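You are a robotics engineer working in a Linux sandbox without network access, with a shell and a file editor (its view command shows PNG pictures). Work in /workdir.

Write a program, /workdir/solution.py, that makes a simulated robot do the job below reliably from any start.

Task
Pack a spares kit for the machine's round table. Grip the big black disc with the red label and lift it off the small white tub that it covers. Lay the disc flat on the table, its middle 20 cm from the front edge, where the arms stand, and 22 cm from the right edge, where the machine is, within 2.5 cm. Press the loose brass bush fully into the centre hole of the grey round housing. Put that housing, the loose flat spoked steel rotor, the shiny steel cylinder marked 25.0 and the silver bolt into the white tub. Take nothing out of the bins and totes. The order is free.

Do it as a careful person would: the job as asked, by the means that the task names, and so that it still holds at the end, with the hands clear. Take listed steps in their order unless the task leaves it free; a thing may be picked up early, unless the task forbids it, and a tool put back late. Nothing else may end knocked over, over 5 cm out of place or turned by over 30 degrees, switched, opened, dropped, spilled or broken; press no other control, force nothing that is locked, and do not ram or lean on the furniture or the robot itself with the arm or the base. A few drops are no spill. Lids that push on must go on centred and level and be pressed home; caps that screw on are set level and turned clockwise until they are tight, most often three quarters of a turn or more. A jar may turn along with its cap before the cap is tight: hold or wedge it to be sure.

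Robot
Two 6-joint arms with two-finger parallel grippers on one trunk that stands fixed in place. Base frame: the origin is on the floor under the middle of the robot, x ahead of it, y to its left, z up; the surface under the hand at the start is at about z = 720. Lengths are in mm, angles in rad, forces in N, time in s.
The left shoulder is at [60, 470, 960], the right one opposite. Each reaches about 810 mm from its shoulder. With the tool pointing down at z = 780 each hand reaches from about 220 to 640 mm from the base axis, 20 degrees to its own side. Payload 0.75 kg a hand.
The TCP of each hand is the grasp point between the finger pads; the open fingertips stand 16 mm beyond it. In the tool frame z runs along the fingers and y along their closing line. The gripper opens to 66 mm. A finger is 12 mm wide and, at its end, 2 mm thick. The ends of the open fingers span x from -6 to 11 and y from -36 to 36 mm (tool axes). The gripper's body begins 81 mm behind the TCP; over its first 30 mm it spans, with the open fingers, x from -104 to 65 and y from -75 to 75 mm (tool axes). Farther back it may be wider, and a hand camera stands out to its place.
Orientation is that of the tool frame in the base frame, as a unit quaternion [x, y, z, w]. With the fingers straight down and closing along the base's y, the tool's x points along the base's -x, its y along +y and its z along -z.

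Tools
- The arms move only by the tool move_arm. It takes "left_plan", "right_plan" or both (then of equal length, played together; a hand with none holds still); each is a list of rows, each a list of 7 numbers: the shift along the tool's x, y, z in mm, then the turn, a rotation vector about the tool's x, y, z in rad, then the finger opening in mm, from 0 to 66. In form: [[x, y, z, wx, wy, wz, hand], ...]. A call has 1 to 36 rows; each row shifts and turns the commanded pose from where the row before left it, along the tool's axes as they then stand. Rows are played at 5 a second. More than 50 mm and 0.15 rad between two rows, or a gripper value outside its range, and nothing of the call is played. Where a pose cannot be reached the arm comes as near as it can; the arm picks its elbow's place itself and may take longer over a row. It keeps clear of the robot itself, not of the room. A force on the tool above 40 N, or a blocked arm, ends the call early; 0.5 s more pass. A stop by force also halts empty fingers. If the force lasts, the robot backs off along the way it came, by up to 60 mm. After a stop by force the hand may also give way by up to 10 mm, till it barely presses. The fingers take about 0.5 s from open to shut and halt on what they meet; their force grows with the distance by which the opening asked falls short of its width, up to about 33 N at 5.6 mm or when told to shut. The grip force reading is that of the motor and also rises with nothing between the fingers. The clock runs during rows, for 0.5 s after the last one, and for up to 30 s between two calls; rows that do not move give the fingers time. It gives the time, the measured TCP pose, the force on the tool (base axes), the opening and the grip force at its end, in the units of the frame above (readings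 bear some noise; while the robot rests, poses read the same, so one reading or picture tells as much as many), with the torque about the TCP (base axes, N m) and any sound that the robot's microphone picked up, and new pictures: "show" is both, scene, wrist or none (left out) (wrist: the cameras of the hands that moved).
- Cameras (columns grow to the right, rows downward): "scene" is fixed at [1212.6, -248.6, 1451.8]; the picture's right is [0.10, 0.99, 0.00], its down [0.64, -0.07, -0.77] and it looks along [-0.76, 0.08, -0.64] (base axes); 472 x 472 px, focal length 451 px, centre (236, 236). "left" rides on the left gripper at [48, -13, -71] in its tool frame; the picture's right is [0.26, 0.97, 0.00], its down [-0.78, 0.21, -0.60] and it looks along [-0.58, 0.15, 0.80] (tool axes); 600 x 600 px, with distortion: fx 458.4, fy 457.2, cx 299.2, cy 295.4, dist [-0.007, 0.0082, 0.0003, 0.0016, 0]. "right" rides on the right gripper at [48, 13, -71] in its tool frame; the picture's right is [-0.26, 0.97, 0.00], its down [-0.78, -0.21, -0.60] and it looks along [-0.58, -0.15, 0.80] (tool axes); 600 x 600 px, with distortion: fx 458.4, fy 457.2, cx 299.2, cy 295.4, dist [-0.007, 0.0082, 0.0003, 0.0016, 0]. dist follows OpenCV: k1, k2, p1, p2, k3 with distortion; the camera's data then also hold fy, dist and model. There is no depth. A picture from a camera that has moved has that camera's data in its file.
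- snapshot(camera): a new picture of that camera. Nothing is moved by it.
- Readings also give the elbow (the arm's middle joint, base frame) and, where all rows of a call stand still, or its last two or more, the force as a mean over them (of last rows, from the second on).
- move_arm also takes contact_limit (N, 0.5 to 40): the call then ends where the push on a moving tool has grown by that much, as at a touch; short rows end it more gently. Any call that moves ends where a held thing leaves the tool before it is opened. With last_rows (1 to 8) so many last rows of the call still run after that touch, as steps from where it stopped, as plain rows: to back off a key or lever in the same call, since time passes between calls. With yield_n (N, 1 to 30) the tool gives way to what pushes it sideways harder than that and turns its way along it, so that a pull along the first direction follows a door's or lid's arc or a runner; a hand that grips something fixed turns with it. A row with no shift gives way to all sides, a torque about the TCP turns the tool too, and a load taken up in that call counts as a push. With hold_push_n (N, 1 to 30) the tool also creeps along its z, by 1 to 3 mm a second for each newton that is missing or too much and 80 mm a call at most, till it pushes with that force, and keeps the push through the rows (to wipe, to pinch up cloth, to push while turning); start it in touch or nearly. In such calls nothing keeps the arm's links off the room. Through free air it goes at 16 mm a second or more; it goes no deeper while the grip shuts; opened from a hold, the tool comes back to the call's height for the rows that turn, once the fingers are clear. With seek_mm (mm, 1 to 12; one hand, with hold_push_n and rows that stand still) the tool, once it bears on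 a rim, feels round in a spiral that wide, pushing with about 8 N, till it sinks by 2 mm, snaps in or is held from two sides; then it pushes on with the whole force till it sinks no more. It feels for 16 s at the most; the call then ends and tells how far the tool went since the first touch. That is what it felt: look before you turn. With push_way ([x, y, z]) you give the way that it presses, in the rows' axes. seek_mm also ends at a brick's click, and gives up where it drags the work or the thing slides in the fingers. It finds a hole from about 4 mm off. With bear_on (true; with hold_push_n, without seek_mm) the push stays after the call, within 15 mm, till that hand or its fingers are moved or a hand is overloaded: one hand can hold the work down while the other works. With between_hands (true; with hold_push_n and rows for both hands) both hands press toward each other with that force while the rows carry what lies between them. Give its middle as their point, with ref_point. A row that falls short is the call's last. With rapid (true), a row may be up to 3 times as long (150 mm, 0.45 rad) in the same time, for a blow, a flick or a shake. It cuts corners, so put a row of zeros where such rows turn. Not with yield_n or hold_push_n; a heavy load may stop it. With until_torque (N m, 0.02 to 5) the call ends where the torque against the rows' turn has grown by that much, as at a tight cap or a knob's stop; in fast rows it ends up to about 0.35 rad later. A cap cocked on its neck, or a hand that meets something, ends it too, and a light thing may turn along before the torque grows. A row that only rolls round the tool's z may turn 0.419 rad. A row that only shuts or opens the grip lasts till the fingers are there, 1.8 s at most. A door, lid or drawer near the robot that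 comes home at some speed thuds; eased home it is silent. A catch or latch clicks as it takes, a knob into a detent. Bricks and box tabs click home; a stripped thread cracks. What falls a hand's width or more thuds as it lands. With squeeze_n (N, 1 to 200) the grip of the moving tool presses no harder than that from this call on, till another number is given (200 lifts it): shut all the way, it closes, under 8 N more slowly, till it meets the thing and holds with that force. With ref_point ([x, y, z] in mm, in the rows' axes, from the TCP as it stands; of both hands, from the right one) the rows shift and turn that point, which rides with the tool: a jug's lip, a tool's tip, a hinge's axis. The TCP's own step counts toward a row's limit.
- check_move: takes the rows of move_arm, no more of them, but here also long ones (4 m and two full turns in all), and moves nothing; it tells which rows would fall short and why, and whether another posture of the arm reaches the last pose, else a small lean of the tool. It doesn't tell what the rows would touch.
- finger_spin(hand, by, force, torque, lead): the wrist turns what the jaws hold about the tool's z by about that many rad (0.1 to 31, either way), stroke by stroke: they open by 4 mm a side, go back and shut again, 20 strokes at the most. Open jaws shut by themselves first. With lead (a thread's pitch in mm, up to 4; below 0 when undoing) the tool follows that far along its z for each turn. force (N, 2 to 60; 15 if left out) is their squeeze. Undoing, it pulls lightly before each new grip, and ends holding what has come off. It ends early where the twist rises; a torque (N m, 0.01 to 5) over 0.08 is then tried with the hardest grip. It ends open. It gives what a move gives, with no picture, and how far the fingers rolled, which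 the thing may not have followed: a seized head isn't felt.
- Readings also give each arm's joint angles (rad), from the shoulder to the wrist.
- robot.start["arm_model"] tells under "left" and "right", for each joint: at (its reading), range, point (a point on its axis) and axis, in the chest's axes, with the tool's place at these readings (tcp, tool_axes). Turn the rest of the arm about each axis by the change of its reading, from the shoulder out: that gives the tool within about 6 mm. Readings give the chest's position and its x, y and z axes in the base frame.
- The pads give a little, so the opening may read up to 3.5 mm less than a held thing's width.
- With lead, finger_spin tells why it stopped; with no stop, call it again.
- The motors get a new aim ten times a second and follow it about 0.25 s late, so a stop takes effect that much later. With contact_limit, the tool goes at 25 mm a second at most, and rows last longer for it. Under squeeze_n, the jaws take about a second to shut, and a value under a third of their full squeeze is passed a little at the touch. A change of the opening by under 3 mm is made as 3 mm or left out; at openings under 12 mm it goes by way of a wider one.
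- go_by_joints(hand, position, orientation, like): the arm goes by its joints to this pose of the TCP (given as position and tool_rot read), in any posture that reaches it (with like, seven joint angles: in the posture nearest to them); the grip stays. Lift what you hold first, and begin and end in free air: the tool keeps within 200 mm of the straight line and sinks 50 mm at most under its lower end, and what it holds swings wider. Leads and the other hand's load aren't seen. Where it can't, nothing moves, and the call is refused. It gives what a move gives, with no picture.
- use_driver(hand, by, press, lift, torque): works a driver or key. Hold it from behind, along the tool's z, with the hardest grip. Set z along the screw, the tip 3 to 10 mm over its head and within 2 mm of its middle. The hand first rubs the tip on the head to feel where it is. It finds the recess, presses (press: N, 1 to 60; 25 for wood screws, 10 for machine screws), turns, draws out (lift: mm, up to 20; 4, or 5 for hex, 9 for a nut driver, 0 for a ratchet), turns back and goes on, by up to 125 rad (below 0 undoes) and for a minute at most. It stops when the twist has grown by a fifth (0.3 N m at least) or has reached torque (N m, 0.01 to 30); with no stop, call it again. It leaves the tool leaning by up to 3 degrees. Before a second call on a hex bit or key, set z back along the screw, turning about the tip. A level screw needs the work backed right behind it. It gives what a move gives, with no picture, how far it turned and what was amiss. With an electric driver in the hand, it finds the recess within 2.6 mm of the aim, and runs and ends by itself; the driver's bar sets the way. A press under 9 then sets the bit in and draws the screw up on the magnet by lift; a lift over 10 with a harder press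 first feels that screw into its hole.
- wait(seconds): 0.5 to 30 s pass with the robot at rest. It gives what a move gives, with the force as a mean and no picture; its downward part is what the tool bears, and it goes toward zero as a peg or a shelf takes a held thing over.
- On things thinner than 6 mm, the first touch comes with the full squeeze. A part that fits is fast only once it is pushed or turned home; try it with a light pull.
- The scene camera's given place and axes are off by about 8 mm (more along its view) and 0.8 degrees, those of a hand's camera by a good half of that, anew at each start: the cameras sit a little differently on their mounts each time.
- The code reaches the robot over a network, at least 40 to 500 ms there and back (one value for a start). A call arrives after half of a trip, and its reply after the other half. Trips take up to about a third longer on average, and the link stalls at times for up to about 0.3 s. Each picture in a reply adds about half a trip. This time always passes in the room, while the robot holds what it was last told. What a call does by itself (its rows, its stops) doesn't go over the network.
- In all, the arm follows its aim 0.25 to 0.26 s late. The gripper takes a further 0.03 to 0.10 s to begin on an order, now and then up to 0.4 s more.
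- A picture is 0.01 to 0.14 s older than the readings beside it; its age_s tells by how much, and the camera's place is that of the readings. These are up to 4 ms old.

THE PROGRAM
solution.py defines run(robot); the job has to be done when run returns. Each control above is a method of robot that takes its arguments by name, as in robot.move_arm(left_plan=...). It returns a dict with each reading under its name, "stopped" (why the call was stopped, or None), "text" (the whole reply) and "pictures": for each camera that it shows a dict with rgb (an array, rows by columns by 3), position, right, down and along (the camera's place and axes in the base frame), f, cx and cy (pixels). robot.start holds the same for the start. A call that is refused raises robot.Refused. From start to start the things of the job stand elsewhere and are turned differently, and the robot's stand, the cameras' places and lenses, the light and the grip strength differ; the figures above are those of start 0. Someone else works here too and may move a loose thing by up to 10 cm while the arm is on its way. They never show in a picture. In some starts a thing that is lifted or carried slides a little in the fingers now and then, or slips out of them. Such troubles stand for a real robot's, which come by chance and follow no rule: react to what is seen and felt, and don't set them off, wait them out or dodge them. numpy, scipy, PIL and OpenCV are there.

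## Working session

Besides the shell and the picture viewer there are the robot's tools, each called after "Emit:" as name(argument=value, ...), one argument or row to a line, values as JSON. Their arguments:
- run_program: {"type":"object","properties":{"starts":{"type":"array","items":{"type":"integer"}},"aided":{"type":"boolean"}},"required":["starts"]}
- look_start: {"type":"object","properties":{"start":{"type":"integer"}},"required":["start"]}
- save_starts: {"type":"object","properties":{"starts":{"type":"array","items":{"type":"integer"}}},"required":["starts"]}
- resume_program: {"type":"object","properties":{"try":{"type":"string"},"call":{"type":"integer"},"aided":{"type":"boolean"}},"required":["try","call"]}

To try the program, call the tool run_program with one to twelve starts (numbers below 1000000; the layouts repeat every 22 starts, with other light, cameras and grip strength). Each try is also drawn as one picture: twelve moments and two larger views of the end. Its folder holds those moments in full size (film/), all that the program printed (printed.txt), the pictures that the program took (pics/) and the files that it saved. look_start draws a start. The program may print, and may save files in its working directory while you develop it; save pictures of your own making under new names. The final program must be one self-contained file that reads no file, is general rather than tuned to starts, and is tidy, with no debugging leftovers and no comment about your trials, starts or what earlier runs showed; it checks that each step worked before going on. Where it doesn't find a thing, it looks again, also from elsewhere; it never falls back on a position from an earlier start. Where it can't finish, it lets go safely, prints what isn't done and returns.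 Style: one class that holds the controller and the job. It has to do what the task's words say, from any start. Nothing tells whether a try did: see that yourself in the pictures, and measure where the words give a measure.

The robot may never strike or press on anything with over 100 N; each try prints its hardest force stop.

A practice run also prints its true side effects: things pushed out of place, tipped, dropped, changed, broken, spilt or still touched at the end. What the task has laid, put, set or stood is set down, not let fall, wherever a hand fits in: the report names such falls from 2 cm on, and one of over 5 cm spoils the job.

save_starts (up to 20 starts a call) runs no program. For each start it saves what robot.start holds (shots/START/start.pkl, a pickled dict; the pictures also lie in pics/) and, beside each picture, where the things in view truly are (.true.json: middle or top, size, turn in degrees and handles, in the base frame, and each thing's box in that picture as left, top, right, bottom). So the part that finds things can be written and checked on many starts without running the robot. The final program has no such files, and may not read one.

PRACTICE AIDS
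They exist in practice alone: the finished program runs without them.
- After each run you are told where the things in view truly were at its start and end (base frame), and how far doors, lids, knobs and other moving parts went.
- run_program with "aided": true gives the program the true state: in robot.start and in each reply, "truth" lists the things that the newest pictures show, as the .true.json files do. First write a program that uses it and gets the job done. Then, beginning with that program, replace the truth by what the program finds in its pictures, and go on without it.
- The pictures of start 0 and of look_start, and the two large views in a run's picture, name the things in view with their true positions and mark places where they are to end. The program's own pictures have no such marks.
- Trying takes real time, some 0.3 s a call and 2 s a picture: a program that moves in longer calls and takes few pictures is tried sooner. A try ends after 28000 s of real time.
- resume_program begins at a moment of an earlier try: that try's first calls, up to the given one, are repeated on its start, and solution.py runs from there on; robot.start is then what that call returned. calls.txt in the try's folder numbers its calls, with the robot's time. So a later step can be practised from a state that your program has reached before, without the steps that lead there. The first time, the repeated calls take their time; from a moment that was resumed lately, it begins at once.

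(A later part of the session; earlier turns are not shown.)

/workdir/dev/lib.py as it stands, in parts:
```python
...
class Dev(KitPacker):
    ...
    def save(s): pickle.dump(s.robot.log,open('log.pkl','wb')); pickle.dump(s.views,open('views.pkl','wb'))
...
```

```bash
cd /workdir && cat src/d_room.py src/f_seeing.py
```

```text
# ---------------------------------------------------------------- the table

def median_shown(values, shown, axis):
    return np.ma.median(np.ma.masked_array(values, ~shown), axis)


def table_edge(view, inside, outward, width):
    """The edge that is met going outward from a place on the table: a point and a normal, or None.

    Shade before an edge goes on darkening up to it, so the edge is where the darkening ends.
    """
    steps = np.arange(0, 600, 2.0)
    points = (inside + steps[:, None, None] * heading(outward)
              + np.arange(-width, width, 4.0)[:, None] * heading(outward + np.pi / 2))
    uv = project(view, points)
    level, shown = sample(view.smooth, uv).mean(2), sample(view.free, uv) > 0.9
    drop, shown = level[:-3] - level[3:], shown[:-3] & shown[3:]
    shown &= shown.sum(1, keepdims=True) >= 15
    darkening, change = (median_shown(d, shown, 1).filled(0) for d in (drop, np.abs(drop)))
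    first = int(np.argmax(change > 0.07))
    if first < 8 or median_shown(level[first - 8:first], shown[first - 8:first], None) < 0.75:
        return None
    end = first + int(np.argmax(darkening[first:] < 0.008))
    distance = steps[end - 7 + change[end - 7:end + 4].argmax()] + 3

    def line(x, _):
        middle, along = inside + x[0] * heading(x[1]), width * heading(x[1] + np.pi / 2)
        return segment(middle - along, middle + along, 80)

    x, _, in_view, fit = fit_edges(view, line, np.array([distance, outward]), [0.1, 0.002], np.diag([1e-4, 100]),
                                   (6, 4, 2), lambda uv, n: sample(view.free, uv) > 0.9)
    if in_view * width < 30 or fit < 0.4:
        return None
    return Record(point=inside + x[0] * heading(x[1]), normal=heading(x[1]))


def table_levels(views):
    """Places on the table, and the brightest and the usual level that the views show at each."""
    points = np.stack([*np.mgrid[200:950:5.0, -500:600:5.0], np.full((150, 220), TABLE)], -1)
    levels, shown = [], []
    for view in views:
        sight, uv = points - view.p, project(view, points)
        levels.append(sample(view.grey, uv))
        shown.append((sample(view.free, uv) > 0.9) & (sight @ view.rot[:, 2] > 50)
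                     & (-sight[..., 2] > 0.45 * np.linalg.norm(sight, axis=2)))
    levels, shown = np.array(levels), np.array(shown)
    return points, np.ma.masked_array(levels, ~shown).max(0).filled(1), median_shown(levels, shown, 0).filled(1)


# ---------------------------------------------------------------- room to move

# The gripper's body in the tool frame: its rail, the box on its far side, its camera and the wrist.
BODY = np.array([[x, y, z] for xs, ys, zs in (
    ((-32, 0, 32), range(-75, 76, 25), (-81,)), ((-104, -80, -55), (-25, 0, 25), (-81, -135)),
    ((40, 65), (-30, 0, 30), (-60,)), ((-45, 45), (-45, 45), (-150, -200))) for x in xs for y in ys for z in zs])
# What is in the way is given as upright columns: rows of x, y, radius and height above the table.
FAR = 1e5
PLATFORM = [188 - FAR, 0, FAR, 165]
BIN_HEIGHT, CLUTTER_HEIGHT = 195.0, 20.0


def hand_points(gap):
    return np.vstack([BODY] + [finger_corners(gap, side, back)
                               for side in (-1, 1) for back in (0, 7, 15, 25, 40, 60, 80)])


def columns_of(thing):
    if thing.kind == "tub":
        parts = [(x, y, 15, 60) for x in np.linspace(-45, 45, 5) for y in np.linspace(-45, 45, 5)]
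    elif thing.kind == "bolt":
        parts = [(-24, 0, 10, 18)] + [(x, 0, 6, 13) for x in range(-16, 25, 8)]
    elif thing.kind == "disc":
        parts = [(0, 0, 90, 46), (0, 0, 12, 56)]
    elif thing.kind in ("housing", "bushed housing"):
        parts = [(0, 0, 24, 30)]
    else:
        parts = [(0, 0, SHAPES[thing.kind].radius, SHAPES[thing.kind].top + 1)]
    parts = np.array(parts, float)
    return np.c_[parts[:, :2] @ turn(thing.yaw * UP)[:2, :2].T + thing.base[:2], parts[:, 2],
                 parts[:, 3] + thing.level - TABLE]


def corners_of(thing):
    """Points round a thing, at its foot and at its top."""
    ring = heading(np.linspace(0, 2 * np.pi, 16, endpoint=False))
    return np.vstack([np.array([x, y, z]) + radius * ring for x, y, radius, height in columns_of(thing)
                      for z in (thing.level, TABLE + height)])


def beside(points, columns):
    """Level distance from each point to each column."""
    return np.linalg.norm(points[:, None, :2] - columns[:, :2], axis=2) - columns[:, 2]


def clearance(points, columns):
    aside, above = beside(points, columns), points[:, 2:] - TABLE - columns[:, 3]
    return np.where((aside > 0) & (above > 0), np.hypot(aside, above), np.maximum(aside, above)).min(initial=FAR)


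def between(p_from, rot_from, p, rot, share):
    """The pose at a share of the way between two, turning about the upright without passing behind."""
    spin = (tool_yaw(rot) - tool_yaw(rot_from)) * UP
    swing = turn_vector(rot_from.T @ turn(-spin) @ rot)
    return p_from + share * (p - p_from), turn(share * spin) @ rot_from @ turn(share * swing)


def strain(arm, wrist):
    """How hard it is for the arm to have its wrist at these points: near full stretch it sticks."""
    stretch = np.linalg.norm(wrist - arm.shoulder, axis=-1)
    cost = (np.maximum(stretch - 520, 0) / 25) ** 2 + (np.maximum(260 - stretch, 0) / 30) ** 2
    return np.where(stretch < 572, cost, np.inf)


def burden(arm, kind, p, rot):
    """The share of its strength that an arm's shoulder needs to lift a thing at this pose."""
    own = 10.5 * span(p - 200 * rot[:, 2], arm.shoulder) + 8 * span(p, arm.shoulder)
    return (own + 1.55 * GRIPS[kind].weight * span(p, arm.shoulder)) / arm.strength

    # ------------------------------------------------------------ seeing

    def take_view(self, arm):
        view = make_view(self.robot.snapshot(camera=arm.hand)["pictures"][arm.hand])
        view.arm, view.q, view.sightings = arm, arm.q, {}
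        view.gap, view.load = arm.gap, [arm.held.corners] if arm.held and arm.held.kind != "bush" else []
        self.shots.append(Record(arm=arm, q=arm.q, sightings=view.sightings))
        self.place_view(view)
        return view

    def place_view(self, view):
        """Gives a view the place of its camera, as well as that is known by now."""
        view.p, view.rot = view.arm.camera_p, view.arm.camera_rot
        fingers = [np.vstack([finger_corners(view.gap, side, back) for back in (0, 62)]) for side in (-1, 1)]
        view.free = unhidden(view, fingers + view.load)
        view.p, view.rot = camera_pose(view.arm, view.q)

    def view_from(self, arm, eye, yaw, lean):
        rot = tool_down(*np.radians([yaw, lean]))
        self.set_opening(arm, OPEN)
        self.travel(arm, eye - rot @ arm.camera_p, rot)
        return self.take_view(arm)

    def look_at(self, arms, point, distance, aside=0.0):
        """A view of a point between the open fingers, from as steeply above as an arm reaches."""
        options = []
        for arm in arms:
            for lean in np.arange(-0.45, 0.5, 0.1):
                rot = tool_down(bearing(point - arm.shoulder) + aside, lean)
                p = point - rot @ (arm.camera_p + distance * arm.camera_rot @ [0, 0.33 if arm.held else -0.15, 1])
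                options.append(Record(arm=arm, p=p, rot=rot, cost=2 * lean + 0.5 * arm.parked))
        pose = self.easiest(options, OPEN, self.obstacles(), 20.0)
        if pose is None:
            return None
        self.set_opening(pose.arm, OPEN)
        self.travel(pose.arm, pose.p, pose.rot)
        return self.take_view(pose.arm)

    def find_mount(self, arm, views):
        """Corrects a camera's place on its hand, from the fingers against the brightest backgrounds."""
        view = Record(**vars(views[0]))
        view.p, view.rot = arm.camera_p, arm.camera_rot
        view.grey = np.max([np.minimum(v.grey, 1.0) for v in views], axis=0)
        view.smooth = np.max([np.minimum(v.smooth, 1.0) for v in views], axis=0)
        mount = fit_mount(view, views[0].gap)
        self.log('mount', arm.hand, mount)
        if mount.merit < 0.5:
            raise Setback(f"the {arm.hand} fingers don't show clearly")
        arm.camera_p = arm.camera_p + mount.shift

    def note(self, view, seen, level, stray):
        """Records a sighting of a thing whose foot is at level. Over stray from its mark, it gets a new one."""
        known, top = self.things.get(seen.kind), SHAPES[seen.kind].top
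        if seen.cov is not None:
            sight = seen.base + top * UP - view.p
            along = 0.7 / (SHAPES[seen.kind].radius * seen.scale) + seen.doubt
            seen.cov = seen.cov + np.outer(sight, sight) * along ** 2 + np.eye(3) * (0.1 + 0.3 / seen.scale) ** 2
            slack = 9.0 if seen.kind == "bush" else 1.0  # the bush's grip needs its height as the hand sees it
            seen.base = seen.base + seen.cov[2] / (seen.cov[2, 2] + slack) * (level - seen.base[2])
        moved = known is None or known.mark is None or span(known.mark.xy, seen.base) > stray
        seen.mark, seen.level = Record(xy=seen.base[:2].copy(), anchor=None) if moved else known.mark, level
        if seen.cov is not None:
            view.sightings[seen.kind] = Record(sight=sight @ view.rot, cov=view.rot.T @ seen.cov @ view.rot,
                                               mark=seen.mark, height=level + top)
        if seen.kind == "tub":
            shoulder = min((arm.shoulder for arm in self.arms.values()), key=lambda at: span(at, seen.base))
            axis = known.yaw if self.uncovered else bearing(seen.base - shoulder)
            seen.yaw = axis + wrap(seen.yaw - axis, np.pi / 2)
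        self.things[seen.kind] = seen

    def calibrate(self, rough=False):
        """Finds the arms' errors with which all sightings of each thing agree, on the table top."""
        shots = [shot for shot in self.shots if shot.sightings]
        marks = list({id(s.mark): s.mark for shot in shots for s in shot.sightings.values()}.values())
        column = {id(mark): 24 + 2 * k for k, mark in enumerate(marks)}
        spreads = [1e3 if mark.anchor is None else 2.0 for mark in marks]
        weights = np.r_[ERROR_SPREAD, ERROR_SPREAD, np.repeat(spreads, 2)] ** -2.0
        for patience in (100, 30, 10, 5, 3, 2.5) if rough else (4, 3, 2.5):
            errors = np.concatenate([self.arms[hand].errors for hand in HANDS]
                                    + [m.xy - (m.xy if m.anchor is None else m.anchor) for m in marks])
            normal, pull = np.diag(weights), -weights * errors
            for shot in shots:
                count, first = len(shot.sightings), 12 * HANDS.index(shot.arm.hand)
                jac, miss, cov = np.zeros((3 * count, len(errors))), np.zeros(3 * count), np.zeros((3 * count,) * 2)
                for k, s in enumerate(shot.sightings.values()):
                    rows, at = slice(3 * k, 3 * k + 3), column[id(s.mark)]
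                    sight, jac[rows, first:first + 12], jac[rows, at:at + 2] = sight_of(
                        shot.arm, shot.q, np.r_[s.mark.xy, s.height])
                    miss[rows] = s.sight - sight
                    noise = JOINT_NOISE * jac[rows, first:first + 6]
                    own = s.cov + noise @ noise.T
                    excess = miss[rows] @ np.linalg.solve(own, miss[rows]) / patience ** 2
                    cov[rows, rows] = s.cov + max(excess - 1, 0) * own
                noise = JOINT_NOISE * jac[:, first:first + 6]
                weighted = np.linalg.solve(cov + noise @ noise.T, jac).T
                normal, pull = normal + weighted @ jac, pull + weighted @ miss
            change = np.linalg.solve(normal, pull)
            for k, hand in enumerate(HANDS):
                self.arms[hand].errors += change[12 * k:12 * k + 12]
            for mark in marks:
                mark.xy += change[column[id(mark)]:][:2]
        self.take_readings(self.reply)

    def take_bearings(self, view, but):
        """Improves the arms' errors by the known things that a view shows."""
        for kind, thing in list(self.things.items()):
            if kind not in ("bolt", but) and thing.mark and not self.holder(kind):
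                seen = detect(view, kind, np.r_[thing.base[:2], thing.level], STRAY)
                if seen:
                    self.note(view, seen, thing.level, STRAY)
        self.calibrate()
        self.place_view(view)

    def spot(self, kind, view, reach, middle=None):
        """Whether a view shows a thing within reach of its last place; the sighting is recorded."""
        if view is None:
            return False
        if middle is None:
            middle = np.r_[self.things[kind].base[:2], self.things[kind].level]
        seen = self.search(kind, view, middle, reach)
        self.log_seen(kind, seen, view)
        if seen is not None:
            self.accept(view, seen, middle[2])
        return seen is not None

    def confirm(self, kind, view):
        """Whether as much of a thing's outline as shows is about at its place, which is set right by it."""
        thing = self.things[kind]
        seen = trace(view, kind, thing.base, thing.yaw, 14.0)
        self.log_seen(kind, seen, view)
        if seen is not None:
            self.accept(view, seen, thing.level)
        return seen is not None

    def accept(self, view, seen, level):
        """Records a sighting, improves the arms' errors by it, and places it anew by them."""
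        eye, eye_rot, first = view.p, view.rot, Record(**vars(seen))
        self.note(view, first, level, STRAY)
        self.take_bearings(view, seen.kind)
        seen.base = view.p + view.rot @ ((seen.base - eye) @ eye_rot)
        if seen.cov is None:
            seen.base = seen.base + (view.p - seen.base) * (level - seen.base[2]) / (view.p - seen.base)[2]
        self.note(view, seen, level, STRAY)
        self.log('      ->', seen.base)

    def search(self, kind, view, middle, reach):
        """The best match for a thing on the open table, or None."""
        if kind == "bolt":
            others = [corners_of(thing) for other, thing in self.things.items() if other != kind
                      and (thing.base - view.p) @ view.rot[:, 2] > 50 and not self.holder(other)]
            seen = find_bolt(Record(**{**vars(view), "free": view.free * unhidden(view, others)}), middle, reach,
                             lambda points: self.inside(points) > 6)
        else:
            seen = detect(view, kind, middle, reach)
        if seen and beside(seen.base[None], self.fixtures).min() > 5 and (
                self.front is None or self.inside(seen.base) > 0):
            return seen
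        return None

    def inside(self, points):
        """How far points lie within the table's front and right edges."""
        return np.minimum(*[(edge.point - points) @ edge.normal for edge in (self.front, self.right)])

    def find(self, kind, level=TABLE):
        """Looks for a thing round its last place, then all over the table, and returns the view of it."""
        arms = [arm for arm in self.arms.values() if arm.held] or list(self.arms.values())
        if kind in self.things:
            top = self.things[kind].base + SHAPES[kind].top * UP
            for distance, aside in ((280, 0.0), (330, 0.7), (330, -0.7)):
                view = self.look_at(arms, top, distance, aside)
                if self.spot(kind, view, 130.0):
                    return view
            level = self.things[kind].level
        for arm in arms:
            for pose in SURVEY[arm.hand][:4]:
                view = self.view_from(arm, *pose)
                if self.spot(kind, view, 400.0, np.array([450, 0, level])):
                    return view
        raise Setback(f"the {kind} is nowhere to be seen")

    def gather(self, kind, views, rough):
        """Records the sightings of a thing at the place on which most of these views agree."""
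        level, stray = TABLE + COVER_HEIGHT * (kind == "disc"), 90.0 if rough else 30.0
        middle, reach = (self.things[kind].mark.xy, 30) if not rough and kind in self.things else ((450, 0), 400)
        found = [(view, seen) for view in views if (seen := detect(view, kind, np.r_[middle, level], reach, rough))]
        groups = [[(view, other) for view, other in found if span(other.base, seen.base) < 90] for _, seen in found]
        for view, seen in max(groups, key=lambda group: sum(seen.fit for _, seen in group), default=[]):
            self.note(view, seen, level, stray)

    def survey(self):
        """Measures the arms' errors and maps the table."""
        views = []
        for arm in self.arms.values():
            self.go_to_joints(arm, arm.q)
        for hand, poses in SURVEY.items():
            own = [self.view_from(self.arms[hand], *pose) for pose in poses]
            self.find_mount(self.arms[hand], own)
            views += own
        for rough in (True, False):
            for view in views:
                self.place_view(view)
                view.sightings.clear()
            for kind in ("disc", "housing", "bush", "cylinder", "rotor"):
                self.gather(kind, views, rough)
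            if len(self.things) < 3:
                raise Setback("too few things are in sight")
            self.calibrate(rough)
        for thing in self.things.values():
            thing.base, thing.mark.anchor = np.r_[thing.mark.xy, thing.level], thing.mark.xy.copy()
        for view in views:
            self.place_view(view)
        self.map_table(views)
        bolts = list(filter(None, (self.search("bolt", view, at_height((450, 0), 0), 400) for view in views)))
        if bolts:
            self.note(None, max(bolts, key=lambda seen: seen.fit), TABLE, 0.0)
        self.log_things()

    def map_table(self, views):
        """Finds the table's edges, the row of bins behind the things, and what else lies about."""
        if "disc" not in self.things:
            self.find("disc", TABLE + COVER_HEIGHT)
        disc = self.things["disc"].base
        front = self.find_edge(views[4], FRONT_VIEWS, at_height((disc[0], -200), 0), np.pi, 200)
        self.right = self.find_edge(views[0], RIGHT_VIEWS, at_height((front.point[0] + 150, -250), 0), -np.pi / 2, 130)
        self.front = front
        normals = np.array([front.normal[:2], self.right.normal[:2]])
        self.goal = at_height(np.linalg.solve(normals, [front.point @ front.normal - FROM_FRONT,
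                                                        self.right.point @ self.right.normal - FROM_RIGHT]), 0)
        points, brightest, usual = table_levels(views)
        flat = points.reshape(-1, 3)
        bare = (self.inside(flat) > 15) & (np.linalg.norm(flat[:, :2] - disc[:2], axis=1) > 175)
        bare &= beside(flat, np.vstack([columns_of(t) for t in self.things.values()])).min(1) > 12
        bare = bare.reshape(usual.shape)

        def patches(mask):
            return cv2.morphologyEx((mask & bare).astype(np.uint8), cv2.MORPH_OPEN, np.ones((5, 5))) > 0

        bins = patches(brightest < 0.5) & (points[..., 0] > disc[0]) & (np.abs(points[..., 1] - disc[1]) < 450)
        back = points[bins][:, 0].min(initial=950.0)
        self.fixtures = np.array([PLATFORM, [back + FAR, 0, FAR, BIN_HEIGHT]])
        clutter = patches(usual < 0.74) & (points[..., 0] < back)
        rims = points[clutter & (cv2.erode(clutter.astype(np.uint8), np.ones((3, 3))) == 0)]
        self.clutter = np.c_[rims[:, :2], np.tile([2.0, CLUTTER_HEIGHT], (len(rims), 1))]
        self.log('edges', self.front, self.right, 'goal', self.goal, 'back', back, 'clutter', len(rims))

    def find_edge(self, view, poses, inside, outward, width):
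        edge = table_edge(view, inside, outward, width)
        for pose in poses:
            edge = edge or table_edge(self.view_from(self.arms["right"], *pose), inside, outward, width)
        if edge is None:
            raise Setback("an edge of the table is nowhere to be seen")
        return edge
```

```bash
cd /workdir && ls runs/039_start254 runs/039_start254/pics | head -80; cat runs/039_start254/calls.txt | sed -n 20,60p | cut -c1-250; cat dev/driver.py
```

```text
runs/039_start254:
calls.txt
film
film.png
log.pkl
out.txt
pics
printed.txt
solution.py
views.pkl

runs/039_start254/pics:
000_left.json
000_left.png
000_right.json
000_right.png
000_scene.json
000_scene.png
006_right.json
006_right.png
009_right.json
009_right.png
011_right.json
011_right.png
014_right.json
014_right.png
016_right.json
016_right.png
020_left.json
020_left.png
023_left.json
023_left.png
026_left.json
026_left.png
029_left.json
029_left.png
035_right.json
035_right.png
049_right.json
049_right.png
053_right.json
053_right.png
071_right.json
071_right.png
075_right.json
075_right.png
078_right.json
078_right.png
082_right.json
082_right.png
085_right.json
085_right.png
089_right.json
089_right.png
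094_left.json
094_left.png
096_left.json
096_left.png
103_left.json
103_left.png
106_left.json
106_left.png
110_left.json
110_left.png
114_left.json
114_left.png
125_left.json
125_left.png
20 51.2 s snapshot
21 56.5 s move_arm
22 56.7 s snapshot
23 85.7 s move_arm
24 88.7 s move_arm
25 93.7 s move_arm
26 93.9 s snapshot
27 96.8 s move_arm
28 98.8 s move_arm
29 101.2 s move_arm
30 102.7 s move_arm
31 103.8 s move_arm
32 104.7 s move_arm
33 106.3 s move_arm
34 109.2 s move_arm
35 110.9 s move_arm
36 114.1 s move_arm
37 114.3 s snapshot
38 116.7 s move_arm
39 119.8 s move_arm
40 120.0 s snapshot
41 122.9 s move_arm
42 124.9 s move_arm
43 127.4 s move_arm
44 129.4 s move_arm
45 130.9 s move_arm
46 132.1 s move_arm
47 134.4 s move_arm
48 136.6 s move_arm
49 137.5 s go_by_joints
50 138.5 s move_arm
51 140.0 s move_arm
52 142.0 s move_arm
53 143.7 s move_arm
54 146.9 s move_arm
55 147.1 s snapshot
56 149.5 s move_arm
57 151.4 s move_arm
58 151.7 s snapshot
59 154.2 s move_arm
60 156.2 s move_arm
import sys; sys.path.insert(0,'/workdir/dev')
from lib import *
def run(robot):
    J=Dev(robot)
    try: J.work()
    finally: J.save()
```

```bash
cd /workdir && python3 -c "
from PIL import Image
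ims=[Image.open(f'runs/039_start254/pics/{n}_right.png') for n in ('035','049','053','071')]
W=Image.new('RGB',(1200,1200))
for i,m in enumerate(ims): W.paste(m,((i%2)*600,(i//2)*600))
W.save('tmp/v254.png')"; cat dev/lib.py; grep -n "TIP\b" src/a_geometry.py src/b_vision.py src/c_classify.py | head; grep -n "def finger_corners" -A14 src/*.py
```

```text
import glob,pickle,time
_src=''.join(open(f).read() for f in sorted(glob.glob('/workdir/src/[a-z]_*.py')))
open('/workdir/tmp/all.py','w').write(_src)
exec(compile(_src,'/workdir/tmp/all.py','exec'))
np.set_printoptions(suppress=True,linewidth=220,precision=1)
NAME={'disc':'disc','housing':'tall housing','bushed housing':'tall housing','bush':'brass bush','cylinder':'setting master','rotor':'rotor','bolt':'bolt','tub':'weighing tub'}
class Spy:
    def __init__(s,r): s.r=r; s.start=r.start; s.Refused=r.Refused; s.log=[('start',{},r.start)]; s.truth={}; s.eat(r.start)
    def eat(s,rep):
        for t in rep.get('truth') or []:
            for k,n in NAME.items():
                if t['name']==n and 'centre' in t and t['centre'][0]<s.truth.get('disc0',[600])[0]+130:
                    if k in s.truth and k in('rotor','bush','housing','bushed housing') and np.linalg.norm(np.subtract(t['centre'],s.truth[k]['centre']))>5 and t['centre'][0]>s.truth.get('disc0',[600])[0]+90: continue
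                    s.truth[k]=t
                    if k=='disc': s.truth.setdefault('disc0',t['centre'])
    def __getattr__(s,n):
        def f(**kw):
            rep=getattr(s.r,n)(**kw); s.log.append((n,kw,rep)); s.eat(rep); return rep
        return f
class Dev(KitPacker):
    def __init__(s,robot):
        s.f=open('out.txt','w'); s.views=[]; super().__init__(Spy(robot))
    def log(s,*a): print(f'[{len(s.robot.log)-1}]',*[round(x,2) if isinstance(x,float) else x for x in a],file=s.f,flush=True)
    def log_move(s,arm,goal,q,way):
        s.log('  mv',arm.hand[0],'t',s.reply['t'],'to',goal[0].round(0),'err',(arm.p-goal[0]).round(1),'D %.0f'%np.linalg.norm(arm.p-200*arm.rot[:,2]-arm.shoulder),'F',s.reply[arm.hand+'_contact_force'],'gap',arm.gap,arm.held.kind if arm.held else '',s.reply['text'][s.reply['text'].find('ound'):][:40] if 'ound' in s.reply['text'] else '')
    def log_seen(s,kind,seen,view):
        tr=s.robot.truth.get(kind); tr=(tr['centre'],tr['foot_top_z'][0],tr['yaw'],tr['tilt']) if tr else None
        s.views.append(dict(i=len(s.robot.log)-1,kind=kind,seen=seen and {k:v for k,v in vars(seen).items() if k!='mark'},p=view.p,rot=view.rot,gap=view.gap,load=view.load,hand=view.arm.hand,cp=view.arm.camera_p,cr=view.arm.camera_rot))
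        s.log('  see',kind,*((seen.base,'yaw %.0f fit %.2f view %.2f'%(np.degrees(seen.yaw),seen.fit,seen.in_view)) if seen else ('NONE',)),'truth',tr)
    def log_things(s):
        for k,t in s.things.items():
            tr=s.robot.truth.get(k)
            s.log('   ',k,t.base,'truth err',(t.base[:2]-tr['centre'][:2]) if tr else None)
        for h,a in s.arms.items(): s.log('   ',h,np.degrees(a.errors[:6]),a.errors[6:9],np.degrees(a.errors[9:]))
    def save(s): pickle.dump(s.robot.log,open('log.pkl','wb')); pickle.dump(s.views,open('views.pkl','wb'))
def resume(robot,d,call):
    L=pickle.load(open(f'/workdir/runs/{d}/log.pkl','rb')); now=robot.start
    class W:
        start=L[0][2]; Refused=robot.Refused
        def __getattr__(s,n): return getattr(robot,n)
    J=Dev(W()); J.take_readings(now)
    for h,a in J.arms.items():
        for n,kw,r in L[1:call+1]:
            if n=='go_by_joints' and kw['hand']==h: a.command=np.array(kw['position']),Rotation.from_quat(kw['orientation']).as_matrix()
            for row in kw.get(h+'_plan') or []:
                p,rot=a.command; a.command=p+rot@row[:3],rot@turn(row[3:6]); a.opening=row[6]
            if r['stopped'] and kw.get(h+'_plan'): a.command=read_pose(r,h)
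    return J
class Hybrid:
    """Replays a run's first calls from its log, then goes on with the real robot."""
    def __init__(s,robot,d,n):
        s.r=robot; s.L=pickle.load(open(f'/workdir/runs/{d}/log.pkl','rb'))[:n+1]; s.start=s.L[0][2]; s.i=0; s.Refused=robot.Refused; s.off=0
    def __getattr__(s,name):
        def f(**kw):
            s.i+=1
            if s.i>=len(s.L): return getattr(s.r,name)(**kw)
            n,k,r=s.L[s.i]; assert n==name,(s.i,n,name)
            for h in HANDS:
                if h+'_plan' in kw:
                    d=np.abs(np.sum(kw[h+'_plan'],0)-np.sum(k[h+'_plan'],0))[:3].max()
                    if d>0.2: print('REPLAY DIFFERS',s.i,round(d,2))
            return r
        return f
src/a_geometry.py:25:TIP = np.array([3.3, 0.0, 17.0])
src/a_geometry.py:126:    return p + rot @ (TIP + tilt @ (arm.camera_p - TIP)), rot @ tilt @ arm.camera_rot
src/a_geometry.py:133:    motion = np.c_[jac[:3] - skew(point - p) @ jac[3:], np.eye(3), -skew(point - p - rot @ TIP) @ rot]
src/b_vision.py:61:    near, far = TIP[0] + TIP_HALF + FLARE_NEAR * back, TIP[0] - TIP_HALF - FLARE_FAR * back
src/b_vision.py:63:    return np.array([[x, side * y, TIP[2] - back]
src/b_vision.py:59:def finger_corners(gap, side, back):
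src/b_vision.py-60-    """Corners of a finger's section so far behind its end: near and far inner, far and near outer."""
src/b_vision.py-61-    near, far = TIP[0] + TIP_HALF + FLARE_NEAR * back, TIP[0] - TIP_HALF - FLARE_FAR * back
src/b_vision.py-62-    inner, outer = gap / 2 + FLARE_IN * back, gap / 2 + TIP_THICK + FLARE_OUT * back
src/b_vision.py-63-    return np.array([[x, side * y, TIP[2] - back]
src/b_vision.py-64-                     for x, y in ((near, inner), (far, inner), (far, outer), (near, outer))])
src/b_vision.py-65-
src/b_vision.py-66-
src/b_vision.py-67-def finger_outline(gap):
src/b_vision.py-68-    parts = []
src/b_vision.py-69-    for side in (-1, 1):
src/b_vision.py-70-        end, root = finger_corners(gap, side, 0), finger_corners(gap, side, 30)
src/b_vision.py-71-        for a, b in ((end[0], end[1]), (end[1], root[1]), (root[3], end[3])):
src/b_vision.py-72-            parts.append(segment(*(a, b)[::-side], 10))
src/b_vision.py-73-    return joined(parts)
```

View /workdir/tmp/v254.png

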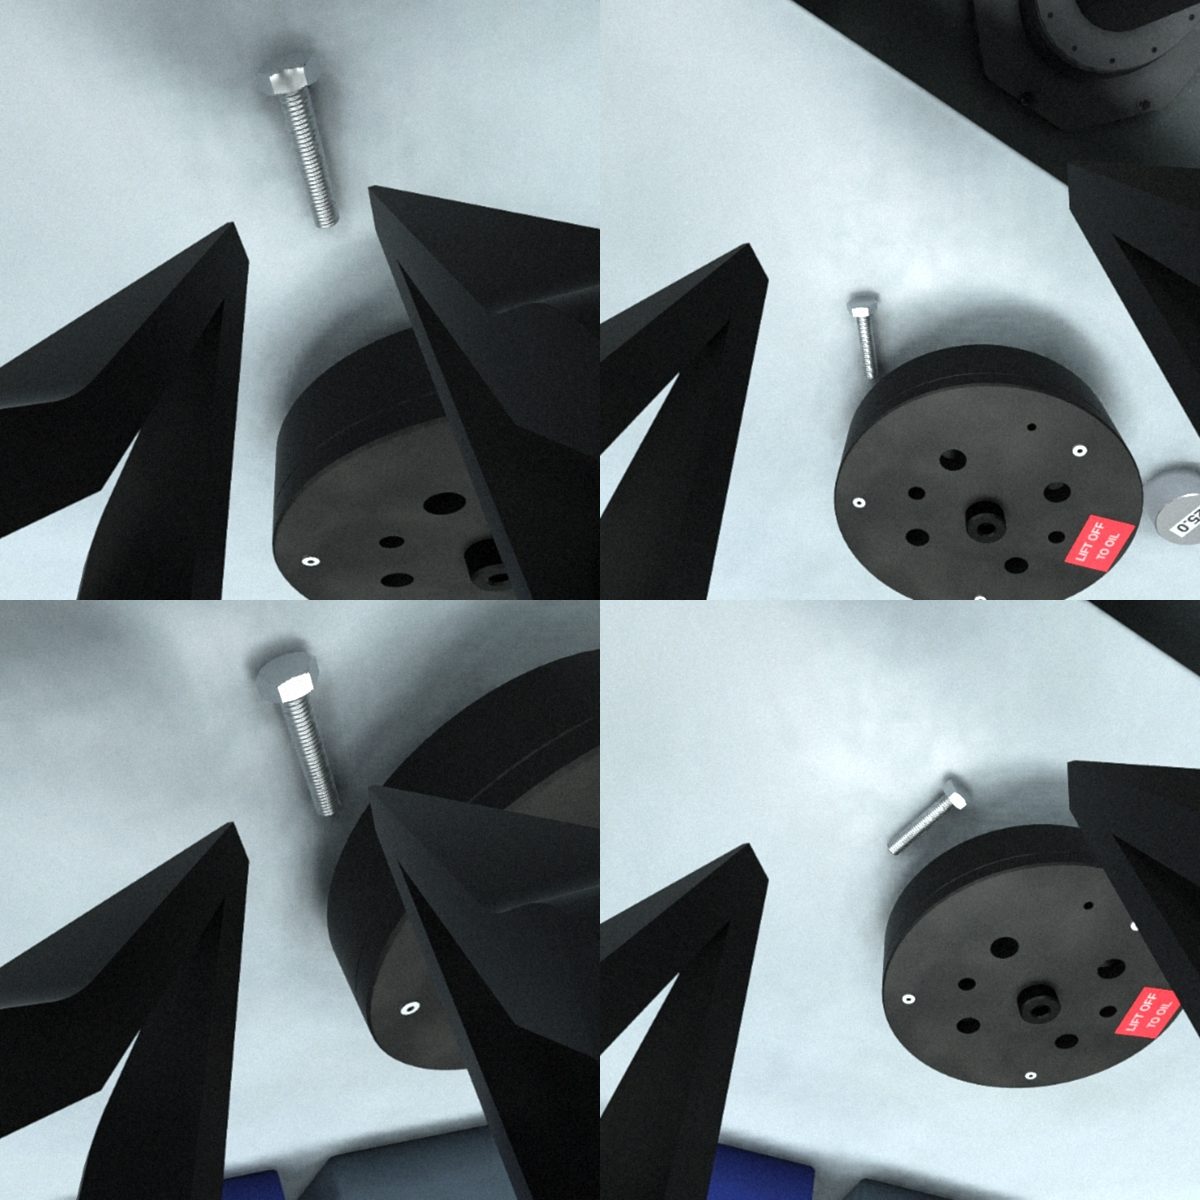

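```bash
cd /workdir && cat tmp/ed.py && cat tmp/t60.py | head -40; grep -n "step=" src/a_geometry.py src/b_vision.py src/c_classify.py; grep -n "plan_view" src/*.py
```

```text
def sub(f,a,b,n=1):
    s=open(f).read(); assert s.count(a)>=1,(f,a); open(f,'w').write(s.replace(a,b,n))
def between(f,a,b,new):
    s=open(f).read(); i=s.index(a); j=s.index(b,i) if b else len(s); open(f,'w').write(s[:i]+new+s[j:])
A,B,C,D,E,F,G,H=['/workdir/src/'+n+'.py' for n in 'a_geometry b_vision c_classify d_room e_control f_seeing g_planning h_job'.split()]
# replay the survey offline, save views + edges for bolt tests
import sys; sys.path.insert(0,'/workdir/dev')
from lib import *
import io,os
class Rep:
    class Refused(Exception): pass
    def __init__(s,d):
        s.L=pickle.load(open(f'/workdir/runs/{d}/log.pkl','rb')); s.start=s.L[0][2]; s.i=0
    def __getattr__(s,name):
        def f(**kw):
            s.i+=1; n,k,r=s.L[s.i]; assert n==name,(s.i,n,name); return r
        return f
os.makedirs('/workdir/tmp/bv',exist_ok=True)
for d in sys.argv[1:]:
    d=os.path.basename(d)
    if os.path.exists(f'/workdir/tmp/bv/{d}.pkl'): continue
    R=Rep(d); J=Dev.__new__(Dev); J.f=io.StringIO(); J.views=[]; KitPacker.__init__(J,Spy(R)); V=[]
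    s0=J.search
    def search(kind,view,middle,reach):
        if kind=='bolt':
            others=[corners_of(t) for o,t in J.things.items() if o!=kind and (t.base-view.p)@view.rot[:,2]>50]
            w={k:v for k,v in vars(view).items() if k not in('arm','sightings')}; w['free']=view.free*unhidden(view,others); V.append(w); return None
        return s0(kind,view,middle,reach)
    J.search=search
    try: J.survey()
    except AssertionError as e: print(d,'differs',e); continue
    tr=J.robot.truth.get('bolt'); off=J.things['disc'].base[:2]-J.robot.truth['disc']['centre'][:2]
    pickle.dump(dict(V=V,front=J.front,right=J.right,truth=tr,off=off,fix=J.fixtures),open(f'/workdir/tmp/bv/{d}.pkl','wb')); print(d,tr and tr['centre'],off)
src/b_vision.py:197:    return Record(points=points, step=step, pixels=scale * step,
src/b_vision.py:187:def plan_view(view, middle, reach, height, step):
src/b_vision.py:229:    plan = plan_view(view, middle, reach + shape.radius, shape.top, step)
src/c_classify.py:55:    plan = plan_view(view, middle, reach + 45, SHAPES["bolt"].top, step)
```

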